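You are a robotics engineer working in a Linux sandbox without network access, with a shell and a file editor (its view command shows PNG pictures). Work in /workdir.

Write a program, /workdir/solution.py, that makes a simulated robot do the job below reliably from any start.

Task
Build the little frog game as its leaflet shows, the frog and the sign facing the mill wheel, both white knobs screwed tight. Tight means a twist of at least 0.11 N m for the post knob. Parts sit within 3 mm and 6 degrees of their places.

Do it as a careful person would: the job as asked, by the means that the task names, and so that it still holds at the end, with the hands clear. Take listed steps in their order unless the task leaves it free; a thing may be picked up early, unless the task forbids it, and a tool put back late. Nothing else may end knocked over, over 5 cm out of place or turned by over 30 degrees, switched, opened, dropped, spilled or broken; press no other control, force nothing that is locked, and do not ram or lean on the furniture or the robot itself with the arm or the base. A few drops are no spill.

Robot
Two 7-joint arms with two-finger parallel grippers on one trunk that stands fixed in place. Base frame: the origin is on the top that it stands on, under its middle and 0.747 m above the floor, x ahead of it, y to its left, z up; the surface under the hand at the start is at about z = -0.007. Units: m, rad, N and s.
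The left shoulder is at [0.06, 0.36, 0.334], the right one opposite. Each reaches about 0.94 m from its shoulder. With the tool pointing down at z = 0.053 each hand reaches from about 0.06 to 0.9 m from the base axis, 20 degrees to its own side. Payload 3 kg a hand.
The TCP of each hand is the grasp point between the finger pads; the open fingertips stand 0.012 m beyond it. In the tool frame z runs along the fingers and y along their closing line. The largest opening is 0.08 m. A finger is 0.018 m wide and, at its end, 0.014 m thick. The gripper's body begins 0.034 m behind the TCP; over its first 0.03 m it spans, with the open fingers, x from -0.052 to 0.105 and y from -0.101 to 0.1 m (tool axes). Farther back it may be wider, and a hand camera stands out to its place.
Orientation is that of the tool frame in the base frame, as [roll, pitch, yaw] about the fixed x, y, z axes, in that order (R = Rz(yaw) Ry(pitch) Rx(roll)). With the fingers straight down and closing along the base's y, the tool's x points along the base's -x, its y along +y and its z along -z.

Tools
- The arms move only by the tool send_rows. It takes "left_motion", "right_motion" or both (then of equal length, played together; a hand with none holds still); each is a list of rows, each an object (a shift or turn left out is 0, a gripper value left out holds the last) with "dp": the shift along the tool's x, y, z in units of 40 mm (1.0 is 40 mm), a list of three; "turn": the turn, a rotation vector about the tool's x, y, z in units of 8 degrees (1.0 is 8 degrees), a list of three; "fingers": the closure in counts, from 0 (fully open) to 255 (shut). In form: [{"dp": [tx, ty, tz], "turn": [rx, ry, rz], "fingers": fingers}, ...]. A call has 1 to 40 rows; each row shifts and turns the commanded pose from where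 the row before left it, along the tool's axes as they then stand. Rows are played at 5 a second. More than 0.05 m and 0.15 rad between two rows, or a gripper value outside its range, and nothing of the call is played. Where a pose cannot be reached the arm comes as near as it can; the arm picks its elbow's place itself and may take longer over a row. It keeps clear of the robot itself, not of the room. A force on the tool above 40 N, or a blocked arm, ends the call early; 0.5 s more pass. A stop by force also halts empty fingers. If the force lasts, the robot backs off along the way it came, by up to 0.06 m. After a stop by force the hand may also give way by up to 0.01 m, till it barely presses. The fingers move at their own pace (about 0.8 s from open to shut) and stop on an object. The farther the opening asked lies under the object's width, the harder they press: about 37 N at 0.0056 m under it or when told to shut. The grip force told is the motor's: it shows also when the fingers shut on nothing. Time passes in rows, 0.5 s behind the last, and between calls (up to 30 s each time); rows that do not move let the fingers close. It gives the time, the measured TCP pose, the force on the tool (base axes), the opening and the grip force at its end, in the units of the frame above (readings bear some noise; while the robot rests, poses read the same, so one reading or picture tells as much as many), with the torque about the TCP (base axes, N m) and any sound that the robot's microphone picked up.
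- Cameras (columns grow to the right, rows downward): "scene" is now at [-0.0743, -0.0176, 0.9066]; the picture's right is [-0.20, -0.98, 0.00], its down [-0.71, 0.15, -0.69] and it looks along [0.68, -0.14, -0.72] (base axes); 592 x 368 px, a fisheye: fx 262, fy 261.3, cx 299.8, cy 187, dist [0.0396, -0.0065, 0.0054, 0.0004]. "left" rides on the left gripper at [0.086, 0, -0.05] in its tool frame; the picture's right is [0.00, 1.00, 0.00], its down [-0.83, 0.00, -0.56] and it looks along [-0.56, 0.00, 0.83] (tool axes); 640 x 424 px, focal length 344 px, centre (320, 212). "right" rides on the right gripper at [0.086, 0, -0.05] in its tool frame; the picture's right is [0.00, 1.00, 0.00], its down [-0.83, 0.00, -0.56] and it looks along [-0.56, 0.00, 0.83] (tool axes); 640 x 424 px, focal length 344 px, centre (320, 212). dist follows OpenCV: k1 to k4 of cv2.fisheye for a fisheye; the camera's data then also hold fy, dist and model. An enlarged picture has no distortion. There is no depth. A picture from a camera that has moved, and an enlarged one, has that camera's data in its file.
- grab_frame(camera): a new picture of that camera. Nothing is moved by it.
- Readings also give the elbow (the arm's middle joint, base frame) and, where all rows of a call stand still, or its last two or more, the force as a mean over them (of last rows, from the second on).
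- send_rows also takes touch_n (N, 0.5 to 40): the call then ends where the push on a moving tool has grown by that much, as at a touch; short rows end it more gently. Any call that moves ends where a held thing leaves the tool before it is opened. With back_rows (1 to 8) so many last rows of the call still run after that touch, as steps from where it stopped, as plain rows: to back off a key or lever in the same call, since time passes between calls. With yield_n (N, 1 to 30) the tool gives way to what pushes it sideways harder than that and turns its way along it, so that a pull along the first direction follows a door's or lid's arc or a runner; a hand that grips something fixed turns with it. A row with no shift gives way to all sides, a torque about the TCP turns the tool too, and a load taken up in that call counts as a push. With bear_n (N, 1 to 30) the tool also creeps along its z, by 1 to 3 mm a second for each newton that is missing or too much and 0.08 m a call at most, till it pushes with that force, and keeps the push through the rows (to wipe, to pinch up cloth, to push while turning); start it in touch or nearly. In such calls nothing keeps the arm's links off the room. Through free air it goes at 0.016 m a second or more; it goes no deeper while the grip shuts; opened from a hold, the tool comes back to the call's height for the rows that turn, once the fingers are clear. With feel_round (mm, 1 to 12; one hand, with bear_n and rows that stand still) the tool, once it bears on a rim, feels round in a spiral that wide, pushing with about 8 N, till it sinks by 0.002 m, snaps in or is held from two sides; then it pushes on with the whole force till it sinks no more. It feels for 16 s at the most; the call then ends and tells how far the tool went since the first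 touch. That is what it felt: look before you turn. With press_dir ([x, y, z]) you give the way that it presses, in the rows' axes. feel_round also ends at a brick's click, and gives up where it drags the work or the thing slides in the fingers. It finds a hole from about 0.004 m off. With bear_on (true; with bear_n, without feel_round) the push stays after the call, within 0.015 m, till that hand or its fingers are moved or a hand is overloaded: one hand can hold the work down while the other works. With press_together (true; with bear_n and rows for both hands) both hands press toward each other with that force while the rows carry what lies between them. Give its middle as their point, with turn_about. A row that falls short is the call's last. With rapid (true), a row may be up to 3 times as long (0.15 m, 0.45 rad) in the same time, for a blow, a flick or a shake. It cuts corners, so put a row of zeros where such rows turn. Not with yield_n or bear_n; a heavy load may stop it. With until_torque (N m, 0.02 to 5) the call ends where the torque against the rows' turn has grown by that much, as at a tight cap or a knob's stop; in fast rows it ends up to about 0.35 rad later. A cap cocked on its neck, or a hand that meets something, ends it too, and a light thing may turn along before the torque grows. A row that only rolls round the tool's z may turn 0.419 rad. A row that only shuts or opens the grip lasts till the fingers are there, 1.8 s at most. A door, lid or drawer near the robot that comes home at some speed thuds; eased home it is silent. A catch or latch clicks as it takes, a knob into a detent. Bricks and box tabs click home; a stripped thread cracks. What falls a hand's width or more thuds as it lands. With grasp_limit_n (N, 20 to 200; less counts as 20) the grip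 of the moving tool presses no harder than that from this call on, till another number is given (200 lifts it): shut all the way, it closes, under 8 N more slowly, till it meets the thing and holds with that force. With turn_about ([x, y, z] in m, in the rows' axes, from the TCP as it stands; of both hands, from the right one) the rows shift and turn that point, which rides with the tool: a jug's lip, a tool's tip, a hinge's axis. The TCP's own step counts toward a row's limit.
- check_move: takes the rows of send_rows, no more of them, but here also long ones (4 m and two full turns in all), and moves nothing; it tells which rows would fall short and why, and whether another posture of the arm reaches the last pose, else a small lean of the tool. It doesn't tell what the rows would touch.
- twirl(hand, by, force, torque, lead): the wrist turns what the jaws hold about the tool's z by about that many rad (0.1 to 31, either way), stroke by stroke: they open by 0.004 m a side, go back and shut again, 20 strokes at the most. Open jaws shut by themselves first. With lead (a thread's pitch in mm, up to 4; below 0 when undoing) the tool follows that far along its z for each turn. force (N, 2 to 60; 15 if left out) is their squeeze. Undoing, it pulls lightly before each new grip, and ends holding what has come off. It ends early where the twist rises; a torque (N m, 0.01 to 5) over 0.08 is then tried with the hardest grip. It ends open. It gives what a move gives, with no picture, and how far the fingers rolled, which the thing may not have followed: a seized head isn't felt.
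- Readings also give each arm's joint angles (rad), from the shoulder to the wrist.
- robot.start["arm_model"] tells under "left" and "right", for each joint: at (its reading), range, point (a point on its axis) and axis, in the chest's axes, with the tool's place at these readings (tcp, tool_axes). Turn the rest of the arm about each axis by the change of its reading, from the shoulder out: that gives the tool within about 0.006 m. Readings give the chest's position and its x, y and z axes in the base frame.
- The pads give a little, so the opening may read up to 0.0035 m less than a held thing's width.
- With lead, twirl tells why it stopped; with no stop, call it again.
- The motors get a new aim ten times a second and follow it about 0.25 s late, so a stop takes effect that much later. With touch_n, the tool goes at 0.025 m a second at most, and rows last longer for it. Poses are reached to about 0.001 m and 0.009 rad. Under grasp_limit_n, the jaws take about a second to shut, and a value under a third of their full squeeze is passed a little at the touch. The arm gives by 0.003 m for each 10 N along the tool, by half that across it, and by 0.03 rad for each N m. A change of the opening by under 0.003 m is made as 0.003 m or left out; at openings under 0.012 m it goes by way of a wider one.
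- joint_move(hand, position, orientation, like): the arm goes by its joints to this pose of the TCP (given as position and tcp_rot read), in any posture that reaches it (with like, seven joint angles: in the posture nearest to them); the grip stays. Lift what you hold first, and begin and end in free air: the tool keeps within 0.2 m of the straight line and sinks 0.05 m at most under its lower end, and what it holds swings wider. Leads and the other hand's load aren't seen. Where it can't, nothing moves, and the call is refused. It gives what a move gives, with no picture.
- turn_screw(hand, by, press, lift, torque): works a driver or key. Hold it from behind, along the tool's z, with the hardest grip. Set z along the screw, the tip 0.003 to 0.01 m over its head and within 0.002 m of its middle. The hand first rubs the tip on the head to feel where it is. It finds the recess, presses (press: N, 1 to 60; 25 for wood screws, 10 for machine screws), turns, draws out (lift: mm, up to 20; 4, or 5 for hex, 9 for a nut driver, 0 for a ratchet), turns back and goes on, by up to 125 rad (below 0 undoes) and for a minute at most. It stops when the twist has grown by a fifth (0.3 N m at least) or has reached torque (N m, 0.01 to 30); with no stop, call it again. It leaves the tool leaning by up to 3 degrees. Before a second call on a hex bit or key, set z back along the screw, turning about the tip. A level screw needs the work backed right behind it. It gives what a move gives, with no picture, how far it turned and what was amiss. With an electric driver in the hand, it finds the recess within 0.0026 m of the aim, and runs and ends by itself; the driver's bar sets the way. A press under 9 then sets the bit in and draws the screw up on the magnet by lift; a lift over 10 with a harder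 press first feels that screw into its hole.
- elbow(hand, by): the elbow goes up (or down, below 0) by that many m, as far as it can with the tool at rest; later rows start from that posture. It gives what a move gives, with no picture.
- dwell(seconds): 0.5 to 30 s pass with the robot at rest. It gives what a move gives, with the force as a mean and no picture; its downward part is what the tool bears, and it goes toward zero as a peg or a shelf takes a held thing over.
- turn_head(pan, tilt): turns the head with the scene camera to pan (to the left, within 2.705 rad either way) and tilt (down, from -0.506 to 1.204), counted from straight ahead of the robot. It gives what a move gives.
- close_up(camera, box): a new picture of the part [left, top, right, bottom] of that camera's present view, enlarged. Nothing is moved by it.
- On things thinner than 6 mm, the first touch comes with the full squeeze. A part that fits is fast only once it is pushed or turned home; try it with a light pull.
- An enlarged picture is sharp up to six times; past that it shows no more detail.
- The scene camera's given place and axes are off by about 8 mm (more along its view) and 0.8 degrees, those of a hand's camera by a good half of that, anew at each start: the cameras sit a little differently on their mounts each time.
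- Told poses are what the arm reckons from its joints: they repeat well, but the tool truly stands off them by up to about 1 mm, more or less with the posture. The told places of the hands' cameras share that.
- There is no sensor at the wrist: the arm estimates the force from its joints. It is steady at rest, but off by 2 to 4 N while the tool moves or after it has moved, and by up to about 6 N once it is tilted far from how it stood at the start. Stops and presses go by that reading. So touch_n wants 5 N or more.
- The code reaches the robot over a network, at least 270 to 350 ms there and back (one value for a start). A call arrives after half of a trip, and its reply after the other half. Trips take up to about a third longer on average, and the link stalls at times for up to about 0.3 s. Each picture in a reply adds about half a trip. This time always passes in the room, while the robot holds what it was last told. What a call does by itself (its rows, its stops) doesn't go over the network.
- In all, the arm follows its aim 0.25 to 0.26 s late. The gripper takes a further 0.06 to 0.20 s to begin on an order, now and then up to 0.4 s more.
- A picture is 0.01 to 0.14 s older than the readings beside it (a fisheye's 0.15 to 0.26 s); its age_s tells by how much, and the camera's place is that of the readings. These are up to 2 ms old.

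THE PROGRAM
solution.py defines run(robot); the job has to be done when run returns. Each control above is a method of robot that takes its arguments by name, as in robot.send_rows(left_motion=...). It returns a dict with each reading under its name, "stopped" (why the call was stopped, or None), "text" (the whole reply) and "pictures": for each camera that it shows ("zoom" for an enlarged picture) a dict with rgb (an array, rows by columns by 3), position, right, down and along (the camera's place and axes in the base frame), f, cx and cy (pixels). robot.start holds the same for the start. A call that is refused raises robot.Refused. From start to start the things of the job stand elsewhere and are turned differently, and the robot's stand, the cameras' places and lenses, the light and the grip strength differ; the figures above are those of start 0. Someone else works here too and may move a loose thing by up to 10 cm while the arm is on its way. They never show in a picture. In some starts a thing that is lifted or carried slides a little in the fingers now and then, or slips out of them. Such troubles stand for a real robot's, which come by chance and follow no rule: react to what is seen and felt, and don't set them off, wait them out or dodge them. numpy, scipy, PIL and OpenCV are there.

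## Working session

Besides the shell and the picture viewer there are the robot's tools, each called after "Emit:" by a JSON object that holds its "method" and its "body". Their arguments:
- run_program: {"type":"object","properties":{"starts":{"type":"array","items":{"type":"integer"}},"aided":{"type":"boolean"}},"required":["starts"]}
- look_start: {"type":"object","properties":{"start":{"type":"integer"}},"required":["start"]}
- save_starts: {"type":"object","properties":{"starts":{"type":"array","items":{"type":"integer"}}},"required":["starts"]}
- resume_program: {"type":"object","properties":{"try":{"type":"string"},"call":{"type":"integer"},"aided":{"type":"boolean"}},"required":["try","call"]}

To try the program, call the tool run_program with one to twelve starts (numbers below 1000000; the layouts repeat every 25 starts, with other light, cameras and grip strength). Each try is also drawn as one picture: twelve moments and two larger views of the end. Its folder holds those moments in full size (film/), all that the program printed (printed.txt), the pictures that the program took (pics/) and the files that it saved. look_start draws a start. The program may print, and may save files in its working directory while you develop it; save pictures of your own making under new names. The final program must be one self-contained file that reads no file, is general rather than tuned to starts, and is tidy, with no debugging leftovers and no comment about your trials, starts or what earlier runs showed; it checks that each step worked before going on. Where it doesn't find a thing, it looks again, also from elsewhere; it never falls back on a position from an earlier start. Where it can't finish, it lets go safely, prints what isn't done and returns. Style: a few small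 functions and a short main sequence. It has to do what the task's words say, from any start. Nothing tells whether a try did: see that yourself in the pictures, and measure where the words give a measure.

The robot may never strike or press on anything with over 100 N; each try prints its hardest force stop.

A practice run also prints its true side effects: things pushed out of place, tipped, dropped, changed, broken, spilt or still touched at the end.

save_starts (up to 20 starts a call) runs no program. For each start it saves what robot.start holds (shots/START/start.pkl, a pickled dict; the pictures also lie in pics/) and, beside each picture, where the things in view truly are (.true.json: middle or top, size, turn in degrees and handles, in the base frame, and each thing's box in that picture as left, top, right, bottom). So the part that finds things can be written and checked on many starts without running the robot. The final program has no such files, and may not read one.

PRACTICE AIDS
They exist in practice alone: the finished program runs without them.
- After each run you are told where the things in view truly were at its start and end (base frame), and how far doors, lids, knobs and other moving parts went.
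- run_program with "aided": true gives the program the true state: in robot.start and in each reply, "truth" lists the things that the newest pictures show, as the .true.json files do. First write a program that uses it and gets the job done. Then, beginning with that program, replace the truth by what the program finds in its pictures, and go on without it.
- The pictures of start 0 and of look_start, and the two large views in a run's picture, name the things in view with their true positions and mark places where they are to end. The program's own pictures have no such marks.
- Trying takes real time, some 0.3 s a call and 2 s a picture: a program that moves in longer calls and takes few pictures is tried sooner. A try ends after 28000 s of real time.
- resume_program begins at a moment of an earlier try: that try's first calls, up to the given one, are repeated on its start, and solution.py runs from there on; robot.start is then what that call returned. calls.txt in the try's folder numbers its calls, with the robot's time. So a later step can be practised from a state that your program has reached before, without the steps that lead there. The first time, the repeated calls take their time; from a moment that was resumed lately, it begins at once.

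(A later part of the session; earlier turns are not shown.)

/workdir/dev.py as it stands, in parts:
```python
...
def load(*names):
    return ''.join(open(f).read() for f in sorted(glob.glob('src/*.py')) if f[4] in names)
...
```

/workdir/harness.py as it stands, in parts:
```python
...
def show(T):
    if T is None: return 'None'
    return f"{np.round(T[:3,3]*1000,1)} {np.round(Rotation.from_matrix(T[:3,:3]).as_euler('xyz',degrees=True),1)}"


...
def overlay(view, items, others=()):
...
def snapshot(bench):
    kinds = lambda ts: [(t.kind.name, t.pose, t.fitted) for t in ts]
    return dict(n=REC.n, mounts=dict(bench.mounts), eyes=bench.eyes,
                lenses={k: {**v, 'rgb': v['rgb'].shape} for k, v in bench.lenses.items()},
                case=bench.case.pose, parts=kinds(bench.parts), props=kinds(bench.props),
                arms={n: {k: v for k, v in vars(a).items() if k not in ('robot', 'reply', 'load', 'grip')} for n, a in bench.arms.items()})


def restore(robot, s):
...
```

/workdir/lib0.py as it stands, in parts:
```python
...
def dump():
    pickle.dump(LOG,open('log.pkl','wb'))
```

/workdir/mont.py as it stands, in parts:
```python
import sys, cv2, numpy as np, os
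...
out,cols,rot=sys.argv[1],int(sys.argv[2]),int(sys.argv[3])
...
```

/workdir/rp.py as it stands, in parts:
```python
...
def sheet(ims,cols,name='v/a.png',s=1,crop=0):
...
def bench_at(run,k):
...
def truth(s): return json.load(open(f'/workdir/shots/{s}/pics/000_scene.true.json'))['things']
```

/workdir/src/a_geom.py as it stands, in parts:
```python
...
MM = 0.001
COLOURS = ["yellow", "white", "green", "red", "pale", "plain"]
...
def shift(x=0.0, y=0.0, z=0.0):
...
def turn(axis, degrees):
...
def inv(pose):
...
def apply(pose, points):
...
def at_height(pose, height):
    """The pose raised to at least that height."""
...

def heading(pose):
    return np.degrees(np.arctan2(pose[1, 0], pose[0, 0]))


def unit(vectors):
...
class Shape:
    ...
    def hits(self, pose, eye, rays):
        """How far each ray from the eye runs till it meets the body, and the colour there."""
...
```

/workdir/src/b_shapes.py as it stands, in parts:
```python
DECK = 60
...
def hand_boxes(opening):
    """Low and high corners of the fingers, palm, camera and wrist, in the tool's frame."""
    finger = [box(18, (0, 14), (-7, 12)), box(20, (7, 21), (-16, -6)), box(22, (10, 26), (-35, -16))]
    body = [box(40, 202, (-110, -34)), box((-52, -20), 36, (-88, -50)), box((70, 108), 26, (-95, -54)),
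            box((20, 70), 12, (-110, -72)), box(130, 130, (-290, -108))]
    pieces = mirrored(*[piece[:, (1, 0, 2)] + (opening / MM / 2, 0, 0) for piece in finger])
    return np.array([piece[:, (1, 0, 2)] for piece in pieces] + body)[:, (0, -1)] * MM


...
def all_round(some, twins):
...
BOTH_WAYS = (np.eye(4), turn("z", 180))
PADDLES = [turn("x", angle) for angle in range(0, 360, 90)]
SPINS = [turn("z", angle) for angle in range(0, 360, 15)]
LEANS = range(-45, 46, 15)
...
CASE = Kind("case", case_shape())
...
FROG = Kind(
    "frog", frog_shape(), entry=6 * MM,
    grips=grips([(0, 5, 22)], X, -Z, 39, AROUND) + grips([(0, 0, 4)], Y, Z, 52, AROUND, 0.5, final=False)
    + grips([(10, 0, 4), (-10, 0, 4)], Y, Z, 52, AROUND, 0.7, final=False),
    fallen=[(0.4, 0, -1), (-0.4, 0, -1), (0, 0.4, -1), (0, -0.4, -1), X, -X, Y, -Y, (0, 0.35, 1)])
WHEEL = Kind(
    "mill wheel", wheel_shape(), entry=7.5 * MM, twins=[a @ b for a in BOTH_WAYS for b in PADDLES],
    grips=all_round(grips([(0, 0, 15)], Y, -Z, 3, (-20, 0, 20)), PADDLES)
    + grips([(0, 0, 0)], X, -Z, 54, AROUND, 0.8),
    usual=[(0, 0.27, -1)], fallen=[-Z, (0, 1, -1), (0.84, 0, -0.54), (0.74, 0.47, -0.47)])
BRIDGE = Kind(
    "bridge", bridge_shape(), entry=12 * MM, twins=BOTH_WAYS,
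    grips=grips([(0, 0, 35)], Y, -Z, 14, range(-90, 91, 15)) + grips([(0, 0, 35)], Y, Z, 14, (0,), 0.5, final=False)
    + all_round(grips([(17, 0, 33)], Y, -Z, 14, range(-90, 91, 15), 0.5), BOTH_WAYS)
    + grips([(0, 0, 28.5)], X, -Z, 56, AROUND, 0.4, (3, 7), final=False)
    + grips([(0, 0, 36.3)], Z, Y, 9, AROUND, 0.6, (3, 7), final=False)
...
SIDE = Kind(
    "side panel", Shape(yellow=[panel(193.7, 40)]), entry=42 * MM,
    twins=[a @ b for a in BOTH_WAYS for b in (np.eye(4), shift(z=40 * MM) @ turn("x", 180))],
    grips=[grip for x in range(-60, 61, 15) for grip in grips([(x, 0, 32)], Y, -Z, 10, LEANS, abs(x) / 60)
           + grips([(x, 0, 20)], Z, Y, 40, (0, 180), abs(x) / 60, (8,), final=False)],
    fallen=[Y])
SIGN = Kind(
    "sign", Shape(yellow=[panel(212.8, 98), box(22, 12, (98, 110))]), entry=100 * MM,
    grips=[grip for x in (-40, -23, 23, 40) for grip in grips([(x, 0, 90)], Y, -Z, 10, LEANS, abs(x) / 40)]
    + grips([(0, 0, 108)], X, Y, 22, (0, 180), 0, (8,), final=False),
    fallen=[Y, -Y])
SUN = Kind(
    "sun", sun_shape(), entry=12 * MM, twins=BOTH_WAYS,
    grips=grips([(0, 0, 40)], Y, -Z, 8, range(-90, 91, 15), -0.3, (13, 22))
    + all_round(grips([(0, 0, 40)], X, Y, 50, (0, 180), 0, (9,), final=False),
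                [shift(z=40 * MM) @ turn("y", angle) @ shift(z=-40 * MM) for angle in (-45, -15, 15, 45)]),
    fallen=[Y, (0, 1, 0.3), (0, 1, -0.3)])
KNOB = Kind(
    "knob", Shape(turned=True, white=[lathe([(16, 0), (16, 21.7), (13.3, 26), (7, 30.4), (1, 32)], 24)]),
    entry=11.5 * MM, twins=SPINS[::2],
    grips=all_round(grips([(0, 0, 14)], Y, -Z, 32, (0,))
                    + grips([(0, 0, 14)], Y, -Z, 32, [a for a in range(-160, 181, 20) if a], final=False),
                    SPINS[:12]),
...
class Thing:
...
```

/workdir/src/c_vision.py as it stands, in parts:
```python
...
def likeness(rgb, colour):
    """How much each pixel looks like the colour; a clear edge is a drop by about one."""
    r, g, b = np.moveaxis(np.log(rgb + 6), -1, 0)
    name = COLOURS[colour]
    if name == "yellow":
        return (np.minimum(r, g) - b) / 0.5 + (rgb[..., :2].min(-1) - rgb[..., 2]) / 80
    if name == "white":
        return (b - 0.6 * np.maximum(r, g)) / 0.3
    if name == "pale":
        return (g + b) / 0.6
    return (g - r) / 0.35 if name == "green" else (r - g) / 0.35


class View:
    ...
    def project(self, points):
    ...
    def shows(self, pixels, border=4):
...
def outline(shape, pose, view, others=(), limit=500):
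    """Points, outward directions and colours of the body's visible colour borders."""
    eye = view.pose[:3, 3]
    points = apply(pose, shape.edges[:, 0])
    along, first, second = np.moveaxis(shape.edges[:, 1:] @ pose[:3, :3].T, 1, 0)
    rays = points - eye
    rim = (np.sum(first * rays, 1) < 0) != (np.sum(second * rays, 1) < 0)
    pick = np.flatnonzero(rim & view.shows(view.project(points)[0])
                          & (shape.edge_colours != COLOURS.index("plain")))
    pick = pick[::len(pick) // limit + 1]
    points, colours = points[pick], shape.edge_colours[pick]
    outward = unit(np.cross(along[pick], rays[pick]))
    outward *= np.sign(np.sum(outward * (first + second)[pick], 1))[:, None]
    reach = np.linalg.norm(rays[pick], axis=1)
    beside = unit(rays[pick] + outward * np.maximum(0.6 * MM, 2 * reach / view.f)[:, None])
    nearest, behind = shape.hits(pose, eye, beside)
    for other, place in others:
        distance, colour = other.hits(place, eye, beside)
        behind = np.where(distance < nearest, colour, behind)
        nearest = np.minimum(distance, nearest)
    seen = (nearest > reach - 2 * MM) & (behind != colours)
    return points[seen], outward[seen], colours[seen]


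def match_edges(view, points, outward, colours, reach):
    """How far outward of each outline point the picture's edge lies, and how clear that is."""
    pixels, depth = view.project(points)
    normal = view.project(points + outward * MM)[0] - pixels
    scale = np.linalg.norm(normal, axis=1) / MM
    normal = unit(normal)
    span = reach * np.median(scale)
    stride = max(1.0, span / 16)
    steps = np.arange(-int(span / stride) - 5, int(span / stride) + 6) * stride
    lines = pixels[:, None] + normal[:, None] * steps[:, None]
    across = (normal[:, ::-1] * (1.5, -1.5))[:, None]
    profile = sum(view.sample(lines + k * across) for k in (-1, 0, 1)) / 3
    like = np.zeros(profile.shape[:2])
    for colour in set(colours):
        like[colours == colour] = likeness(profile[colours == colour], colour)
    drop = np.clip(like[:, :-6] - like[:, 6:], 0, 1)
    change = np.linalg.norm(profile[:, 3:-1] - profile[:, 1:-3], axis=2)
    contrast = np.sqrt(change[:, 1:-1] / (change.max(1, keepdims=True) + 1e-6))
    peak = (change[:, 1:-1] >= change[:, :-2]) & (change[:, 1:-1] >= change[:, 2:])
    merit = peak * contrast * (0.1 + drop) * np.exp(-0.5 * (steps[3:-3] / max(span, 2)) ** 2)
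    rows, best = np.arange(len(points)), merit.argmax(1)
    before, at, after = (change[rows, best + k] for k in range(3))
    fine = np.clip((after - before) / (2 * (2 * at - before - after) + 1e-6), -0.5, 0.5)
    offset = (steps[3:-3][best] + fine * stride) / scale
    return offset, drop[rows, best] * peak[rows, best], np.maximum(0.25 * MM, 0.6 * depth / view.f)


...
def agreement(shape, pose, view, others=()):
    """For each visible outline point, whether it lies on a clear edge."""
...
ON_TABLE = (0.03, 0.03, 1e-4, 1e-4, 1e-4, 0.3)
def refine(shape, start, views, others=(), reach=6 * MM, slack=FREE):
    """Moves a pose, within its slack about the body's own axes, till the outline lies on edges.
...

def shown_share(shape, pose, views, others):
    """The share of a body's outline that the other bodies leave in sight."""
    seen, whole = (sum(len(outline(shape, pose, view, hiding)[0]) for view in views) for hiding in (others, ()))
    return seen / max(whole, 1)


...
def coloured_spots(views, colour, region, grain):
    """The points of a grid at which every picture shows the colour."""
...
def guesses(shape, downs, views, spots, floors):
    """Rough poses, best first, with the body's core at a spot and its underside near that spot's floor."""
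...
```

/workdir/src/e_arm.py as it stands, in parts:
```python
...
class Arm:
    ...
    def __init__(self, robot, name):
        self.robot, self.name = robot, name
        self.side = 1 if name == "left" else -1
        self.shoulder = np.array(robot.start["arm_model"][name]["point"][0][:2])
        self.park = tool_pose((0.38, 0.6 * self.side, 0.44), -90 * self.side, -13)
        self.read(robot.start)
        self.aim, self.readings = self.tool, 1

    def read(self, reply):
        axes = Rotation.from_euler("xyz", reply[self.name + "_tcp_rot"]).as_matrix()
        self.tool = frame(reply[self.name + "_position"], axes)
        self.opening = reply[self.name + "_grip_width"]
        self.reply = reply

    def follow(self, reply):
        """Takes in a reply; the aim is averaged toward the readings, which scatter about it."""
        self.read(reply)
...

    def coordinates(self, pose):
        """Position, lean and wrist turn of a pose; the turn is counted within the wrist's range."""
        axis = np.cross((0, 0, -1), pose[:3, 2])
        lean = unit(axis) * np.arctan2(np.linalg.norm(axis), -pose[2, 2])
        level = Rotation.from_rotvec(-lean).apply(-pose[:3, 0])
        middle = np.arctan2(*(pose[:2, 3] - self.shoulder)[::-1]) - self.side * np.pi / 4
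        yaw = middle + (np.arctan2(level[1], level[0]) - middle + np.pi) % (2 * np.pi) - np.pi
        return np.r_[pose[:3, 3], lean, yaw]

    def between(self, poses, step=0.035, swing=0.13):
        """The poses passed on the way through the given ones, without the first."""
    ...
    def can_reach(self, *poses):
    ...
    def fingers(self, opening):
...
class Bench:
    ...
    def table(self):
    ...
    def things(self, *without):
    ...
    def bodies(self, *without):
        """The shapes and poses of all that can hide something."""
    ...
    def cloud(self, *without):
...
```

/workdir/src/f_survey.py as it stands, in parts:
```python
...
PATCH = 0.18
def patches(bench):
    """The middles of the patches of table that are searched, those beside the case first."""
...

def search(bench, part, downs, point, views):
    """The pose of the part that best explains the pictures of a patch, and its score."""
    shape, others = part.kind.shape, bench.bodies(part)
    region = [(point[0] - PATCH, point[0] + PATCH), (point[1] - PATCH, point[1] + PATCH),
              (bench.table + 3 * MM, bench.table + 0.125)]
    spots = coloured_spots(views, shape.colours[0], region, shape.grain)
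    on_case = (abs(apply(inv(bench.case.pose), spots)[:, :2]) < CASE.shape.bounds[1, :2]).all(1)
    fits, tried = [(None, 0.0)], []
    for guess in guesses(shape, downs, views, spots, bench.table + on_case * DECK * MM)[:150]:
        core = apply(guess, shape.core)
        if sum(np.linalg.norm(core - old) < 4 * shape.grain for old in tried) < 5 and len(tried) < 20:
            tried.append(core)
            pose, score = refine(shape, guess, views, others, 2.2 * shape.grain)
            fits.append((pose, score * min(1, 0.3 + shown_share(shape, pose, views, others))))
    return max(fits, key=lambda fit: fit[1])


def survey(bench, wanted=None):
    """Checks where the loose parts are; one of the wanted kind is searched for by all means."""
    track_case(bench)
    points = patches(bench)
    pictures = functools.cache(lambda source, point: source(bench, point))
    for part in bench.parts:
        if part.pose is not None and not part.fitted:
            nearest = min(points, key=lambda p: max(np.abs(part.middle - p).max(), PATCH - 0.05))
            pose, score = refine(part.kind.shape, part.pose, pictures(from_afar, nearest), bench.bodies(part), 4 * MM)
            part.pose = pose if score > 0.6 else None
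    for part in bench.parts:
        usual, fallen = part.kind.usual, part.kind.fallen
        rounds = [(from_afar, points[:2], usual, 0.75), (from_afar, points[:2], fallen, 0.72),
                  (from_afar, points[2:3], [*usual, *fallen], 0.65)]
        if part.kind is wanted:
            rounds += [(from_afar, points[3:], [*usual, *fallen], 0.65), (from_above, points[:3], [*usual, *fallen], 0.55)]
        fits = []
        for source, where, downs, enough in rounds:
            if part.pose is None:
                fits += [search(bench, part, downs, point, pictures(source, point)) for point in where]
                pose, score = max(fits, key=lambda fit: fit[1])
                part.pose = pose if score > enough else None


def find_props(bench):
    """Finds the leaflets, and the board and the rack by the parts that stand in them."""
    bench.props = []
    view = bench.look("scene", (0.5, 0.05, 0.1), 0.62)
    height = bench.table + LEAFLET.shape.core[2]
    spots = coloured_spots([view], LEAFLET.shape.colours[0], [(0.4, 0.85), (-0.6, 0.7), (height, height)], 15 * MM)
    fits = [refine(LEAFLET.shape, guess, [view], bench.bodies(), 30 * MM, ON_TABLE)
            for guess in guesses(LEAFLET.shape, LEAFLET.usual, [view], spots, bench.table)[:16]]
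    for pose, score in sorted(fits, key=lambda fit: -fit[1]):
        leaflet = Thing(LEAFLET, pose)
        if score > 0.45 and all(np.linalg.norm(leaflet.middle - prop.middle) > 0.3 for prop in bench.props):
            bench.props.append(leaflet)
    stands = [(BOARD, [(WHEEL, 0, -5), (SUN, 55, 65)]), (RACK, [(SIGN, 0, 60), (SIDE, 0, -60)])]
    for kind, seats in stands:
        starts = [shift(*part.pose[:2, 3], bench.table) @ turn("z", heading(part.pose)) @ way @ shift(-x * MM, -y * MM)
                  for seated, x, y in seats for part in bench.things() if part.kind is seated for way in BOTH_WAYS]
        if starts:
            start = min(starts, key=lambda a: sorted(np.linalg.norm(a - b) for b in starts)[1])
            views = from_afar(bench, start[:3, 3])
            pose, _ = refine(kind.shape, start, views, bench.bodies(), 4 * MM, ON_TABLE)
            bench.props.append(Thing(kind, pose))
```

```bash
cd /workdir && cat > ed.py <<'E'
def sub(f,a,b,n=1):
    f='/workdir/'+f; s=open(f).read(); assert s.count(a)==n,(f,s.count(a),a[:60]); open(f,'w').write(s.replace(a,b))
def fn(f,name,new):
    """replace a top-level def/class (or method, by indentation)"""
    import re
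    f='/workdir/'+f; s=open(f).read()
    m=re.search(r'^( *)(def|class) '+name+r'\b.*\n((\1 +.*|)\n)*',s,re.M); assert m,name
    old=m.group(0); tail=old[len(old.rstrip('\n')):]
    open(f,'w').write(s[:m.start()]+(new.strip('\n')+tail if new.strip() else '')+s[m.end():])
E
python - <<'E'
from ed import *
sub('src/c_vision.py','''        return (np.minimum(r, g) - b) / 0.5 + (rgb[..., :2].min(-1) - rgb[..., 2]) / 80
''','''        warm = rgb[..., :2].min(-1)
        glare = np.maximum(warm - 210, 0) / 18
        return (np.minimum(r, g) - b) / 0.5 + (warm - rgb[..., 2]) / 80 + glare
''')
fn('src/c_vision.py','shown_share','''
def unexplained(shape, pose, views, others):
    """The share of a body that is neither hidden by the others nor seen against one of its own colour."""
    points = apply(pose, shape.cloud[::len(shape.cloud) // 100 + 1])
    free = np.ones((len(views), len(points)), bool)
    for row, view in zip(free, views):
        eye = view.pose[:3, 3]
        for other, place in others:
            distance, colour = other.hits(place, eye, unit(points - eye))
            row &= (distance > np.linalg.norm(points - eye, axis=1)) & (colour != shape.colours[0])
    return free.mean(1).max()
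''')
fn('src/f_survey.py','search','''
def search(bench, part, downs, point, views):
    """The pose of the part that best explains the pictures of a patch, and its score."""
    shape, others = part.kind.shape, bench.bodies(part)
    region = [(point[0] - PATCH, point[0] + PATCH), (point[1] - PATCH, point[1] + PATCH),
              (bench.table + 3 * MM, bench.table + 0.125)]
    spots = coloured_spots(views, shape.colours[0], region, shape.grain)
    on_case = (abs(apply(inv(bench.case.pose), spots)[:, :2]) < CASE.shape.bounds[1, :2]).all(1)
    fits, tried = [(None, 0.0)], []
    for guess in guesses(shape, downs, views, spots, bench.table + on_case * DECK * MM)[:300]:
        core = apply(guess, shape.core)
        fresh = len(tried) < 20 and sum(np.linalg.norm(core - old) < 4 * shape.grain for old in tried) < 5
        if fresh and unexplained(shape, guess, views, others) > 0.35:
            tried.append(core)
            pose, score = refine(shape, guess, views, others, 2.2 * shape.grain)
            fits.append((pose, score * min(1, 1.6 * unexplained(shape, pose, views, others))))
    return max(fits, key=lambda fit: fit[1])
''')
sub('src/f_survey.py','''        if starts:
            start = min(starts, key=lambda a: sorted(np.linalg.norm(a - b) for b in starts)[1])
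            views = from_afar(bench, start[:3, 3])
            pose, _ = refine(kind.shape, start, views, bench.bodies(), 4 * MM, ON_TABLE)
            bench.props.append(Thing(kind, pose))
''','''        if starts:
            views = from_afar(bench, np.mean(starts, 0)[:3, 3])
            fits = [refine(kind.shape, start, views, bench.bodies(), 4 * MM, ON_TABLE) for start in starts]
            support = [score + 0.3 * sum(apart(pose, start) < 8 * MM for start in starts) for pose, score in fits]
            bench.props.append(Thing(kind, fits[np.argmax(support)][0]))
''')
sub('src/a_geom.py','''def heading(pose):''','''def apart(first, second):
    return np.linalg.norm(first[:3, 3] - second[:3, 3])


def heading(pose):''')
E
cat > t.py <<'E'
exec(open('rp.py').read())
names={'sign':'sign panel','side panel':'side panel','knob':'post knob','frog':'brass frog','sun':'brass sun','mill wheel':'mill wheel','bridge':'brass bridge','figure board':'figure board','panel rack':'panel rack'}
for s in map(int,sys.argv[1:]):
    r,b=bench_at(f'007_start{s}',0); tr=truth(s); t0=time.time()
    last=max(r.log)
    def from_afar(bench,p):
        dy=p[1]-b.case.pose[1,3]
        return [r.view(n,b.mounts) for n in ((26,27) if dy>0.1 else (28,29))]
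    sc=[]
    if 'search0' not in globals(): search0=search
    def search(bb,part,*a):
        x=search0(bb,part,*a); sc.append((part,round(float(x[1]),2))); return x
    survey(b); r.n=last-5; find_props(b)
    o=[]
    for p in b.parts+b.props:
        c=[np.linalg.norm((p.middle-t['centre']))*1000 for t in tr if t['name']==names.get(p.kind.name)] if p.pose is not None else []
        o.append(f"{p.kind.name[:4]} {min(c,default=-1):.0f} "+'/'.join(str(int(x*100)) for q,x in sc if q is p))
    print(s,round(time.time()-t0),' | '.join(o))
    pickle.dump(snapshot(b),open(f'v/snap{s}.pkl','wb'))
E
(python t.py 0 1 2 3 4 5 > /tmp/a.txt 2>&1 &  python t.py 6 7 8 9 10 11 > /tmp/b.txt 2>&1; wait); cat /tmp/a.txt /tmp/b.txt
```

```text
0 70 sign 0 93/25 | side 0 92/34 | side 0 90/34 | knob 1 38/97 | knob 1 38/90 | frog 2 34/87 | sun 1 75/79 | mill 1 38/77 | brid 1 45/90 | brid 1 45/83 | leaf -1  | leaf -1  | figu 3  | pane 2 
1 72 sign 1 80/22 | side 2 93/26 | side 1 87/26 | knob 1 45/86 | knob 2 45/84 | frog 3 60/89 | sun 2 77/81 | mill 2 50/75 | brid 1 40/94 | brid 2 40/82 | leaf -1  | leaf -1  | figu 2  | pane -1 
2 88 sign 2 84/25 | side 1 98/27 | side 2 87/27 | knob 1 38/97 | knob 9 38/74/40/75 | frog 1 52/88 | sun 1 73/91 | mill 1 57/75/57/75 | brid 1 49/92 | brid 1 49/78 | leaf -1  | leaf -1  | figu 2  | pane -1 
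3 108 sign 0 95/23 | side 1 89/31 | side 0 88/31 | knob 1 32/94 | knob 2 32/74/42/75 | frog 2 43/81 | sun 1 75/77 | mill 2 32/72/38/71/39 | brid 1 45/92 | brid 2 45/70/50/72/72 | leaf -1  | leaf -1  | figu 1  | pane -1 
4 83 sign 2 95/23 | side 2 89/32 | side 2 88/32 | knob 1 36/88 | knob 0 36/78 | frog 1 43/80 | sun 2 73/79 | mill 3 41/65/45/66/34 | brid 1 41/97 | brid 1 41/88 | leaf -1  | leaf -1  | figu 3  | pane -1 
5 78 sign 1 93/21 | side 1 90/30 | side 1 86/30 | knob 1 35/86 | knob 1 35/76 | frog 2 52/81 | sun 1 72/83 | mill 1 52/69/49/71/36 | brid 1 43/95 | brid 1 43/85 | leaf -1  | leaf -1  | figu 2  | pane 1 
6 66 sign 2 94/28 | side 2 88/32 | side 1 87/32 | knob 1 33/97 | knob 1 33/76 | frog 1 43/82 | sun 3 72/83 | mill 1 50/82 | brid 1 43/93 | brid 1 43/86 | leaf -1  | leaf -1  | figu 3  | pane -1 
7 151 sign 1 94/27 | side 1 93/34 | side 1 89/34 | knob 1 39/81 | knob 1 39/71/40/69/46 | frog 2 44/74/45/74 | sun 1 74/90 | mill 2 53/82 | brid 1 45/90 | brid 1 45/74/47/72 | leaf -1  | leaf -1  | figu 0  | pane 3 
8 56 sign 1 92/23 | side 1 87/28 | side 1 85/28 | knob 1 36/97 | knob 1 36/78 | frog 2 40/84 | sun 1 70/77 | mill 1 57/76 | brid 1 44/96 | brid 1 44/85 | leaf -1  | leaf -1  | figu 2  | pane -1 
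9 77 sign 1 92/20 | side 1 91/30 | side 1 87/30 | knob 1 39/86 | knob 1 39/76 | frog 2 56/82 | sun 2 69/84 | mill 1 49/86 | brid 1 45/94 | brid 1 45/73/43/72 | leaf -1  | leaf -1  | figu 2  | pane -1 
10 62 sign 2 93/22 | side 2 94/24 | side 2 93/24 | knob 2 42/79 | knob 2 42/77 | frog 2 42/84 | sun 2 72/83 | mill 2 37/75 | brid 2 49/95 | brid 2 49/87 | leaf -1  | leaf -1  | figu 2  | pane -1 
11 69 sign 1 91/26 | side 0 87/36 | side 1 87/36 | knob 2 38/97 | knob 3 38/83 | frog 3 28/81 | sun 2 75/78 | mill 4 42/78 | brid 3 56/91 | brid 3 56/89 | leaf -1  | leaf -1  | figu 3  | pane -1 
```

```bash
cd /workdir && cat > t2.py <<'E'
exec(open('rp.py').read())
ims=[]
def crop(v,sh,T,w=60):
    u=v.project(apply(T,sh.middle))[0].astype(int)+w
    im=cv2.copyMakeBorder(overlay(v,[(sh,T)],oth),w,w,w,w,0)
    ims.append(cv2.resize(im[u[1]-w:u[1]+w,u[0]-w:u[0]+w],(240,240)))
for s in (1,3,11):
    r,b=bench_at(f'007_start{s}',0); b=restore(r,pickle.load(open(f'v/snap{s}.pkl','rb')))
    part=b.parts[6]; vs=[r.view(n,b.mounts) for n in (26,27)]; b.props=[]; oth=b.bodies(part)
    T,sc=search(b,part,SUN.usual,patches(b)[0],vs); print(show(T),sc,unexplained(SUN.shape,T,vs,oth),[len(agreement(SUN.shape,T,v,oth)) for v in vs])
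    for v in vs: crop(v,SUN.shape,T)
    vs=[r.view(n,b.mounts) for n in (28,29)]
    for v in vs: crop(v,SUN.shape,part.pose)
    print([(len(a),a.mean()) for a in (agreement(SUN.shape,part.pose,v,oth) for v in vs)])
    r,b=bench_at(f'007_start{s-1 if s>1 else 7}',0); b=restore(r,pickle.load(open(f'v/snap{s-1 if s>1 else 7}.pkl','rb')))
    part=b.parts[4]; oth=b.bodies(part); print(show(part.pose))
    for n in (28,29): crop(r.view(n,b.mounts),KNOB.shape,part.pose)
sheet(ims,6)
E
python t2.py
```

```text
[411.1 340.4   9.6] [-0.2 -0.6 34.4] 0.7718470288678934 0.6632653061224489 [141, 65]
[(106, np.float64(0.7547169811320755)), (119, np.float64(0.891445672812582))]
[313.8 -99.3   1.4] [ -2.1   2.5 128.8]
[392.7 196.4 -10. ] [   0.4   -3.4 -159.2] 0.7493807468705505 0.7040816326530612 [192, 65]
[(104, np.float64(0.7478882211905259)), (121, np.float64(0.8211099766502695))]
[ 316.2 -152.5   30.6] [-170.7    2.6 -126.7]
[351.  539.8  -3.7] [  -0.2   -3.  -129.6] 0.7461072854752088 0.7857142857142857 [192, 77]
[(100, np.float64(0.8160133147239685)), (123, np.float64(0.7429163669183002))]
[ 340.  -233.7   -0.1] [-4.3 -0.4 51.7]
```

View /workdir/v/a.png

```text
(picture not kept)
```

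```bash
cd /workdir && export OMP_NUM_THREADS=1 && python - <<'E'
from ed import *
sub('src/c_vision.py','''    pick = np.flatnonzero(rim & view.shows(view.project(points)[0])
                          & (shape.edge_colours != COLOURS.index("plain")))
    pick = pick[::len(pick) // limit + 1]
''','''    pixels, depth = view.project(points)
    pick = np.flatnonzero(rim & view.shows(pixels) & (shape.edge_colours != COLOURS.index("plain")))
    cells = np.round(pixels[pick] / view.f * np.median(depth) / (1.2 * MM)) @ (1, 1e4)
    pick = pick[np.sort(np.unique(cells, return_index=True)[1])]
    pick = pick[::len(pick) // limit + 1]
''')
sub('src/f_survey.py','''        fits = []
        for source, where, downs, enough in rounds:
            if part.pose is None:
                fits += [search(bench, part, downs, point, pictures(source, point)) for point in where]
''','''        fits = []
        for source, where, downs, enough in rounds:
            if part.pose is None:
                fits = [(pose, score + 0.03) for pose, score in fits]
                fits += [search(bench, part, downs, point, pictures(source, point)) for point in where]
''')
E
(python t.py 0 1 2 3 4 5 > /tmp/a.txt 2>&1 &  python t.py 6 7 8 9 10 11 > /tmp/b.txt 2>&1; wait); cat /tmp/a.txt /tmp/b.txt
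```

```text
0 41 sign 0 93/24 | side 0 92/34 | side 0 90/34 | knob 1 37/97 | knob 1 37/89 | frog 2 36/87 | sun 1 56/77 | mill 1 39/78 | brid 1 44/91 | brid 1 44/82 | leaf -1  | leaf -1  | figu 3  | pane 2 
1 46 sign 1 80/25 | side 2 93/27 | side 1 87/27 | knob 2 44/86 | knob 2 44/84 | frog 3 60/88 | sun 2 47/80 | mill 2 45/75/54/75 | brid 1 37/94 | brid 2 37/83 | leaf -1  | leaf -1  | figu 2  | pane -1 
2 46 sign 2 83/24 | side 1 98/28 | side 2 87/28 | knob 1 38/96 | knob 1 38/73/39/73 | frog 1 52/91 | sun 1 51/85 | mill 1 63/76 | brid 1 43/91 | brid 1 43/80 | leaf -1  | leaf -1  | figu 2  | pane -1 
3 70 sign 0 95/22 | side 1 89/30 | side 0 88/30 | knob 1 32/94 | knob 1 32/73/41/69 | frog 2 43/82 | sun 1 53/77 | mill 2 33/73/42/72 | brid 1 41/92 | brid 2 41/71/39/77 | leaf -1  | leaf -1  | figu 1  | pane -1 
4 61 sign 2 95/23 | side 2 89/36 | side 2 88/36 | knob 1 34/88 | knob 0 34/76 | frog 1 43/80 | sun 1 52/78 | mill 1 42/67/47/67/34 | brid 1 40/96 | brid 1 40/89 | leaf -1  | leaf -1  | figu 3  | pane -1 
5 64 sign 1 93/22 | side 1 90/38 | side 1 86/38 | knob 1 34/85 | knob 1 34/74/37/73 | frog 2 50/79 | sun 1 49/81 | mill 2 42/72/50/72 | brid 1 38/94 | brid 1 38/84 | leaf -1  | leaf -1  | figu 2  | pane 1 
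6 43 sign 2 94/28 | side 2 89/33 | side 1 87/33 | knob 1 33/96 | knob 1 33/74/44/76 | frog 1 38/81 | sun 3 52/83 | mill 1 47/82 | brid 1 40/93 | brid 1 40/88 | leaf -1  | leaf -1  | figu 3  | pane -1 
7 82 sign 1 94/25 | side 1 93/32 | side 1 89/32 | knob 1 38/81 | knob 1 38/69/39/69 | frog 2 44/73/44/73 | sun 1 54/82 | mill 2 53/82 | brid 1 36/91 | brid 1 36/74/44/74 | leaf -1  | leaf -1  | figu 0  | pane 3 
8 41 sign 1 91/23 | side 1 87/32 | side 1 85/32 | knob 1 35/97 | knob 1 35/77 | frog 2 41/85 | sun 1 47/77 | mill 1 54/80 | brid 1 39/96 | brid 1 39/85 | leaf -1  | leaf -1  | figu 2  | pane -1 
9 60 sign 1 91/19 | side 1 92/30 | side 1 87/30 | knob 1 39/86 | knob 1 39/74/42/74 | frog 2 56/83 | sun 2 54/81 | mill 1 56/87 | brid 1 45/96 | brid 1 45/74/46/74 | leaf -1  | leaf -1  | figu 2  | pane -1 
10 43 sign 2 93/19 | side 2 94/24 | side 2 93/24 | knob 2 41/78 | knob 2 41/76 | frog 2 42/83 | sun 3 54/80 | mill 2 39/77 | brid 2 45/94 | brid 2 45/85 | leaf -1  | leaf -1  | figu 2  | pane -1 
11 49 sign 1 90/25 | side 0 87/35 | side 1 87/35 | knob 2 40/96 | knob 3 40/83 | frog 3 39/82 | sun 2 57/80 | mill 4 40/79 | brid 3 54/92 | brid 3 54/89 | leaf -1  | leaf -1  | figu 3  | pane -1 
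```

```bash
cd /workdir && export OMP_NUM_THREADS=1 && python - <<'E'
from ed import *
sub('src/b_shapes.py','''    return np.array([piece[:, (1, 0, 2)] for piece in pieces] + body)[:, (0, -1)] * MM
''','''    return np.sort([piece[:, (1, 0, 2)] for piece in pieces] + body, axis=1)[:, (0, -1)] * MM
''')
sub('src/b_shapes.py','''    twins=[a @ b for a in BOTH_WAYS for b in (np.eye(4), shift(z=40 * MM) @ turn("x", 180))],
    grips=[grip for x in range(-60, 61, 15) for grip in grips([(x, 0, 32)], Y, -Z, 10, LEANS, abs(x) / 60)
           + grips([(x, 0, 20)], Z, Y, 40, (0, 180), abs(x) / 60, (8,), final=False)],
''','''    twins=[a @ b for a in BOTH_WAYS for b in EITHER_EDGE],
    grips=all_round([grip for x in range(-60, 61, 15) for grip in grips([(x, 0, 32)], Y, -Z, 10, LEANS, abs(x) / 60)
                     + grips([(x, 0, 20)], Z, Y, 40, (0,), abs(x) / 60, (9,), final=False)], EITHER_EDGE),
''')
sub('src/b_shapes.py','''PADDLES = [''','''EITHER_EDGE = (np.eye(4), shift(z=40 * MM) @ turn("x", 180))
PADDLES = [''')
sub('src/f_survey.py','usual, 0.75), (from_afar, points[:2], fallen, 0.72)','usual, 0.72), (from_afar, points[:2], fallen, 0.68)')
sub('src/e_arm.py','''        self.read(robot.start)
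''','''        self.load = self.grip = None
        self.read(robot.start)
''')
sub('src/e_arm.py','''        self.reply = reply
''','''        self.reply = reply
        if self.load:
            self.load.pose = self.tool @ inv(self.grip.pose)
''')
fn('src/e_arm.py','coordinates','''
    def wrist_middle(self, pose):
        return np.arctan2(*(pose[:2, 3] - self.shoulder)[::-1]) - self.side * np.pi / 4

    def coordinates(self, pose):
        """Position, lean and wrist turn of a pose; the turn is counted within the wrist's range."""
        axis = np.cross((0, 0, -1), pose[:3, 2])
        lean = unit(axis) * np.arctan2(np.linalg.norm(axis), -pose[2, 2])
        level = Rotation.from_rotvec(-lean).apply(-pose[:3, 0])
        middle = self.wrist_middle(pose)
        yaw = middle + (np.arctan2(level[1], level[0]) - middle + np.pi) % (2 * np.pi) - np.pi
        return np.r_[pose[:3, 3], lean, yaw]

    def strain(self, pose):
        """Grows toward the ends of the arm's reach and of the wrist's range."""
        reach = np.linalg.norm(apply(pose, (0, 0, -0.21))[:2] - self.shoulder)
        wrist = self.coordinates(pose)[6] - self.wrist_middle(pose)
        return ((reach - 0.5) / 0.25) ** 4 + (wrist / 2.5) ** 4
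''')
E
cat > src/g_plan.py <<'E'


# ---------------------------------------------------------------- choosing grips and paths

FAR = 30 * MM
STANDOFF = 45 * MM
Use = namedtuple("Use", "cost arm grip pose opening")


def clearance(bench, cloud, pose, boxes):
    """How far boxes at that pose stay from the points and from the table."""
    local = apply(inv(pose), cloud)
    local = local[((local > boxes.min((0, 1)) - FAR) & (local < boxes.max((0, 1)) + FAR)).all(1), None]
    gaps = np.maximum(boxes[:, 0] - local, local - boxes[:, 1]).max(2)
    lowest = pose[2, 3] + (boxes * pose[2, :3]).min(1).sum(1).min()
    return min(gaps.min(initial=FAR), lowest - bench.table)


def hand_room(bench, cloud, tool, opening):
    """The least clearance of a hand that comes to that pose along its fingers."""
    boxes = hand_boxes(opening)
    boxes[:, 0, 2] -= STANDOFF
    return clearance(bench, cloud, tool, boxes)


def route(bench, arm, start, end, load=None, grip=None):
    """The lowest way from start to end on which the hand and its load pass well over everything."""
    cloud, hand = bench.cloud(load), hand_boxes(grip.width if load else 0.08)

    def clear(tool):
        return clearance(bench, cloud, tool, hand) > 0.02 and (
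            not load or clearance(bench, cloud, tool @ inv(grip.pose), load.kind.shape.bounds[None]) > 0.025)

    for height in np.arange(min(start[2, 3], end[2, 3], 0.4), 0.42, 0.02):
        corners = [at_height(start, height), at_height(end, height)]
        if all(map(clear, [*corners, *arm.between(corners, swing=0.25)])):
            break
    return [*corners, end]


def uses(bench, part, poses, grips, gaps, without=()):
    """The ways in which an arm can hold the part at one of the poses, the best first."""
    cloud, found = bench.cloud(part, *without), []
    cloud = cloud[np.linalg.norm(cloud - poses[0][:3, 3], axis=1) < 0.42]
    for pose, grip in itertools.product(poses, grips):
        tool = pose @ grip.pose
        lean = np.degrees(np.arccos(np.clip(-tool[2, 2], -1, 1)))
        if lean < 55:
            room, gap = max((min(hand_room(bench, cloud, tool, grip.width + gap), gap / 2), gap) for gap in gaps)
            if room > 1.2 * MM:
                cost = grip.cost / 2 + (lean / 35) ** 2 + 5 * MM / room
                found += [Use(cost + arm.strain(tool), arm, grip, pose, grip.width + gap)
                          for arm in bench.arms.values()]
    return sorted(found, key=lambda use: use.cost)


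def pick_ups(bench, part, without=()):
    return uses(bench, part, [part.pose], part.kind.grips, (7 * MM, 11 * MM, 16 * MM), without)


def set_downs(bench, part, poses):
    return uses(bench, part, poses, [grip for grip in part.kind.grips if grip.final], (10 * MM,))


def reachable(*steps):
    """Whether the arm gets down to each of its uses in turn."""
    way = []
    for use in steps:
        tool = use.pose @ use.grip.pose
        above = at_height(tool @ shift(z=-0.1), 0.22)
        way += [above, tool, above]
    return steps[0].arm.can_reach(*way)


def direct_way(picks, places):
    """The best pick-up and set-down by the same arm and grip."""
    pairs = [(pick, place) for pick in picks for place in places if pick.arm is place.arm and pick.grip is place.grip]
    pairs.sort(key=lambda pair: pair[0].cost + pair[1].cost)
    out_of_reach = set()
    for pick, place in pairs:
        if len(out_of_reach) < 40 and not {id(pick), id(place)} & out_of_reach:
            if reachable(pick, place):
                return pick, place
            out_of_reach.add(id(place if reachable(pick) else pick))
    return None
E
cat > t.py <<'E'
exec(open('rp.py').read())
D=shift(z=DECK*MM)
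def at(x,y,z,yaw=0): return D@shift(x*MM,y*MM,z*MM)@turn('z',yaw)
steps=[(FROG,at(0,35,0)),(WHEEL,at(0,-55,24.5)),(BRIDGE,at(70,-55,0)),(BRIDGE,at(-70,-55,0)),(SIDE,at(118,0,0,90)),(SIDE,at(-118,0,0,90)),(SIGN,at(0,108,0)),(SUN,at(0,108,98)),(KNOB,at(118,108,100)),(KNOB,at(-118,108,100))]
for s in map(int,sys.argv[1:]):
    b=restore(None,pickle.load(open(f'v/snap{s}.pkl','rb')))
    if s==0: print([(t.kind.name,len(t.kind.shape.cloud),len(t.kind.grips)) for t in b.things()])
    o=[];t0=time.time()
    for kind,seat in steps:
        seat=b.case.pose@seat; best=[]
        for part in b.parts:
            if part.kind is kind and not part.fitted:
                P=pick_ups(b,part); Q=set_downs(b,part,[seat@t for t in kind.twins])
                pairs=[(p.cost+q.cost,p,q) for p in P for q in Q if p.arm is q.arm and p.grip is q.grip]
                best.append((min(pairs,key=lambda x:x[0],default=(99,None,None)),part,P[0].cost if P else 99))
        (c,p,q),part,pc=min(best,key=lambda x:x[0][0])
        ln=lambda u:np.degrees(np.arccos(min(1,-(u.pose@u.grip.pose)[2,2])))
        o.append(f"{kind.name[:4]} {c:.1f}"+(f"{p.arm.name[0]} {ln(p):.0f}/{ln(q):.0f}" if p else f" pick{pc:.1f}"))
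        part.pose,part.fitted=seat,True
    print(s,round(time.time()-t0),' | '.join(o))
E
(python t.py 0 1 2 3 4 5 > /tmp/a.txt 2>&1 &  python t.py 6 7 8 9 10 11 > /tmp/b.txt 2>&1; wait); cat /tmp/a.txt /tmp/b.txt
```

```text
[('case', 30386, 0), ('sign', 4540, 60), ('side panel', 1844, 288), ('side panel', 1844, 288), ('knob', 612, 432), ('knob', 612, 432), ('frog', 2717, 192), ('sun', 1845, 68), ('mill wheel', 848, 72), ('bridge', 805, 464), ('bridge', 805, 464), ('leaflet', 4744, 0), ('leaflet', 4744, 0), ('figure board', 3918, 0), ('panel rack', 4076, 0)]
0 45 frog 99.0 pick99.0 | mill 2.0l 16/0 | brid 1.7l 0/0 | brid 99.0 pick3.5 | side 2.6l 0/0 | side 99.0 pick99.0 | sign 3.0l 0/0 | sun 1.8r 1/0 | knob 2.6r 22/0 | knob 99.0 pick2.7
1 39 frog 6.7l 45/45 | mill 2.4l 16/0 | brid 1.9l 0/0 | brid 2.5r 2/0 | side 2.1r 0/0 | side 99.0 pick99.0 | sign 3.5l 0/0 | sun 1.8r 1/0 | knob 2.8l 3/0 | knob 2.8r 2/0
2 42 frog 99.0 pick99.0 | mill 2.0l 15/0 | brid 1.8l 0/0 | brid 2.9l 4/15 | side 2.4r 0/0 | side 99.0 pick99.0 | sign 2.5l 0/0 | sun 1.9r 2/0 | knob 2.7r 3/0 | knob 2.8l 22/0
3 43 frog 4.1l 16/0 | mill 2.2l 16/0 | brid 2.8r 15/15 | brid 99.0 pick2.4 | side 2.3r 0/0 | side 99.0 pick99.0 | sign 3.0l 0/0 | sun 2.0r 1/0 | knob 2.4l 3/0 | knob 2.2r 1/0
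4 44 frog 99.0 pick99.0 | mill 2.0l 17/0 | brid 1.8l 0/0 | brid 2.2l 0/0 | side 2.4r 15/15 | side 99.0 pick99.0 | sign 3.5l 0/0 | sun 1.8r 1/0 | knob 2.2r 1/0 | knob 3.4r 5/0
5 49 frog 2.3r 11/15 | mill 2.2r 16/0 | brid 2.1r 0/0 | brid 2.2l 12/0 | side 3.3r 0/0 | side 99.0 pick99.0 | sign 2.8l 0/0 | sun 1.9r 0/0 | knob 2.3r 1/0 | knob 2.3r 2/0
6 46 frog 99.0 pick99.0 | mill 2.1l 16/0 | brid 2.1l 0/0 | brid 2.5l 15/15 | side 7.4r 1/0 | side 99.0 pick99.0 | sign 3.8l 1/0 | sun 1.9r 5/0 | knob 2.9r 5/0 | knob 3.3r 27/0
7 45 frog 1.8r 1/0 | mill 2.1l 16/0 | brid 1.9l 0/0 | brid 2.8r 15/15 | side 2.8r 15/15 | side 99.0 pick99.0 | sign 3.1l 0/0 | sun 1.8r 0/0 | knob 2.3l 1/0 | knob 3.2r 4/0
8 44 frog 4.6r 25/0 | mill 2.0l 16/0 | brid 3.5r 15/15 | brid 99.0 pick3.2 | side 2.6r 14/15 | side 99.0 pick99.0 | sign 2.4l 1/0 | sun 1.8r 1/0 | knob 2.6r 24/0 | knob 99.0 pick99.0
9 41 frog 1.9r 1/0 | mill 2.0l 16/0 | brid 1.8l 1/0 | brid 2.3l 1/0 | side 2.5r 1/0 | side 99.0 pick99.0 | sign 2.4l 0/0 | sun 1.8r 2/0 | knob 2.6r 4/0 | knob 3.0r 26/0
10 42 frog 3.2l 17/15 | mill 2.1l 16/0 | brid 2.4l 0/0 | brid 2.5l 11/0 | side 2.1r 0/0 | side 99.0 pick99.0 | sign 2.4l 0/0 | sun 1.9r 0/0 | knob 3.1r 4/0 | knob 3.6r 6/0
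11 48 frog 1.9r 15/0 | mill 2.2r 15/0 | brid 1.9r 1/0 | brid 2.1l 1/0 | side 3.7r 0/0 | side 99.0 pick99.0 | sign 2.8l 0/0 | sun 1.9r 1/0 | knob 2.8r 26/0 | knob 99.0 pick3.0
```

```bash
cd /workdir && for s in 1 2 3 5 6 8 10 11; do ls runs/007_start$s/pics/*_scene.png | tail -1; done > /tmp/l.txt; S=0.8 CROP=440 python mont.py v/a.png 4 0 $(cat /tmp/l.txt)
```

```text
(no output)
```

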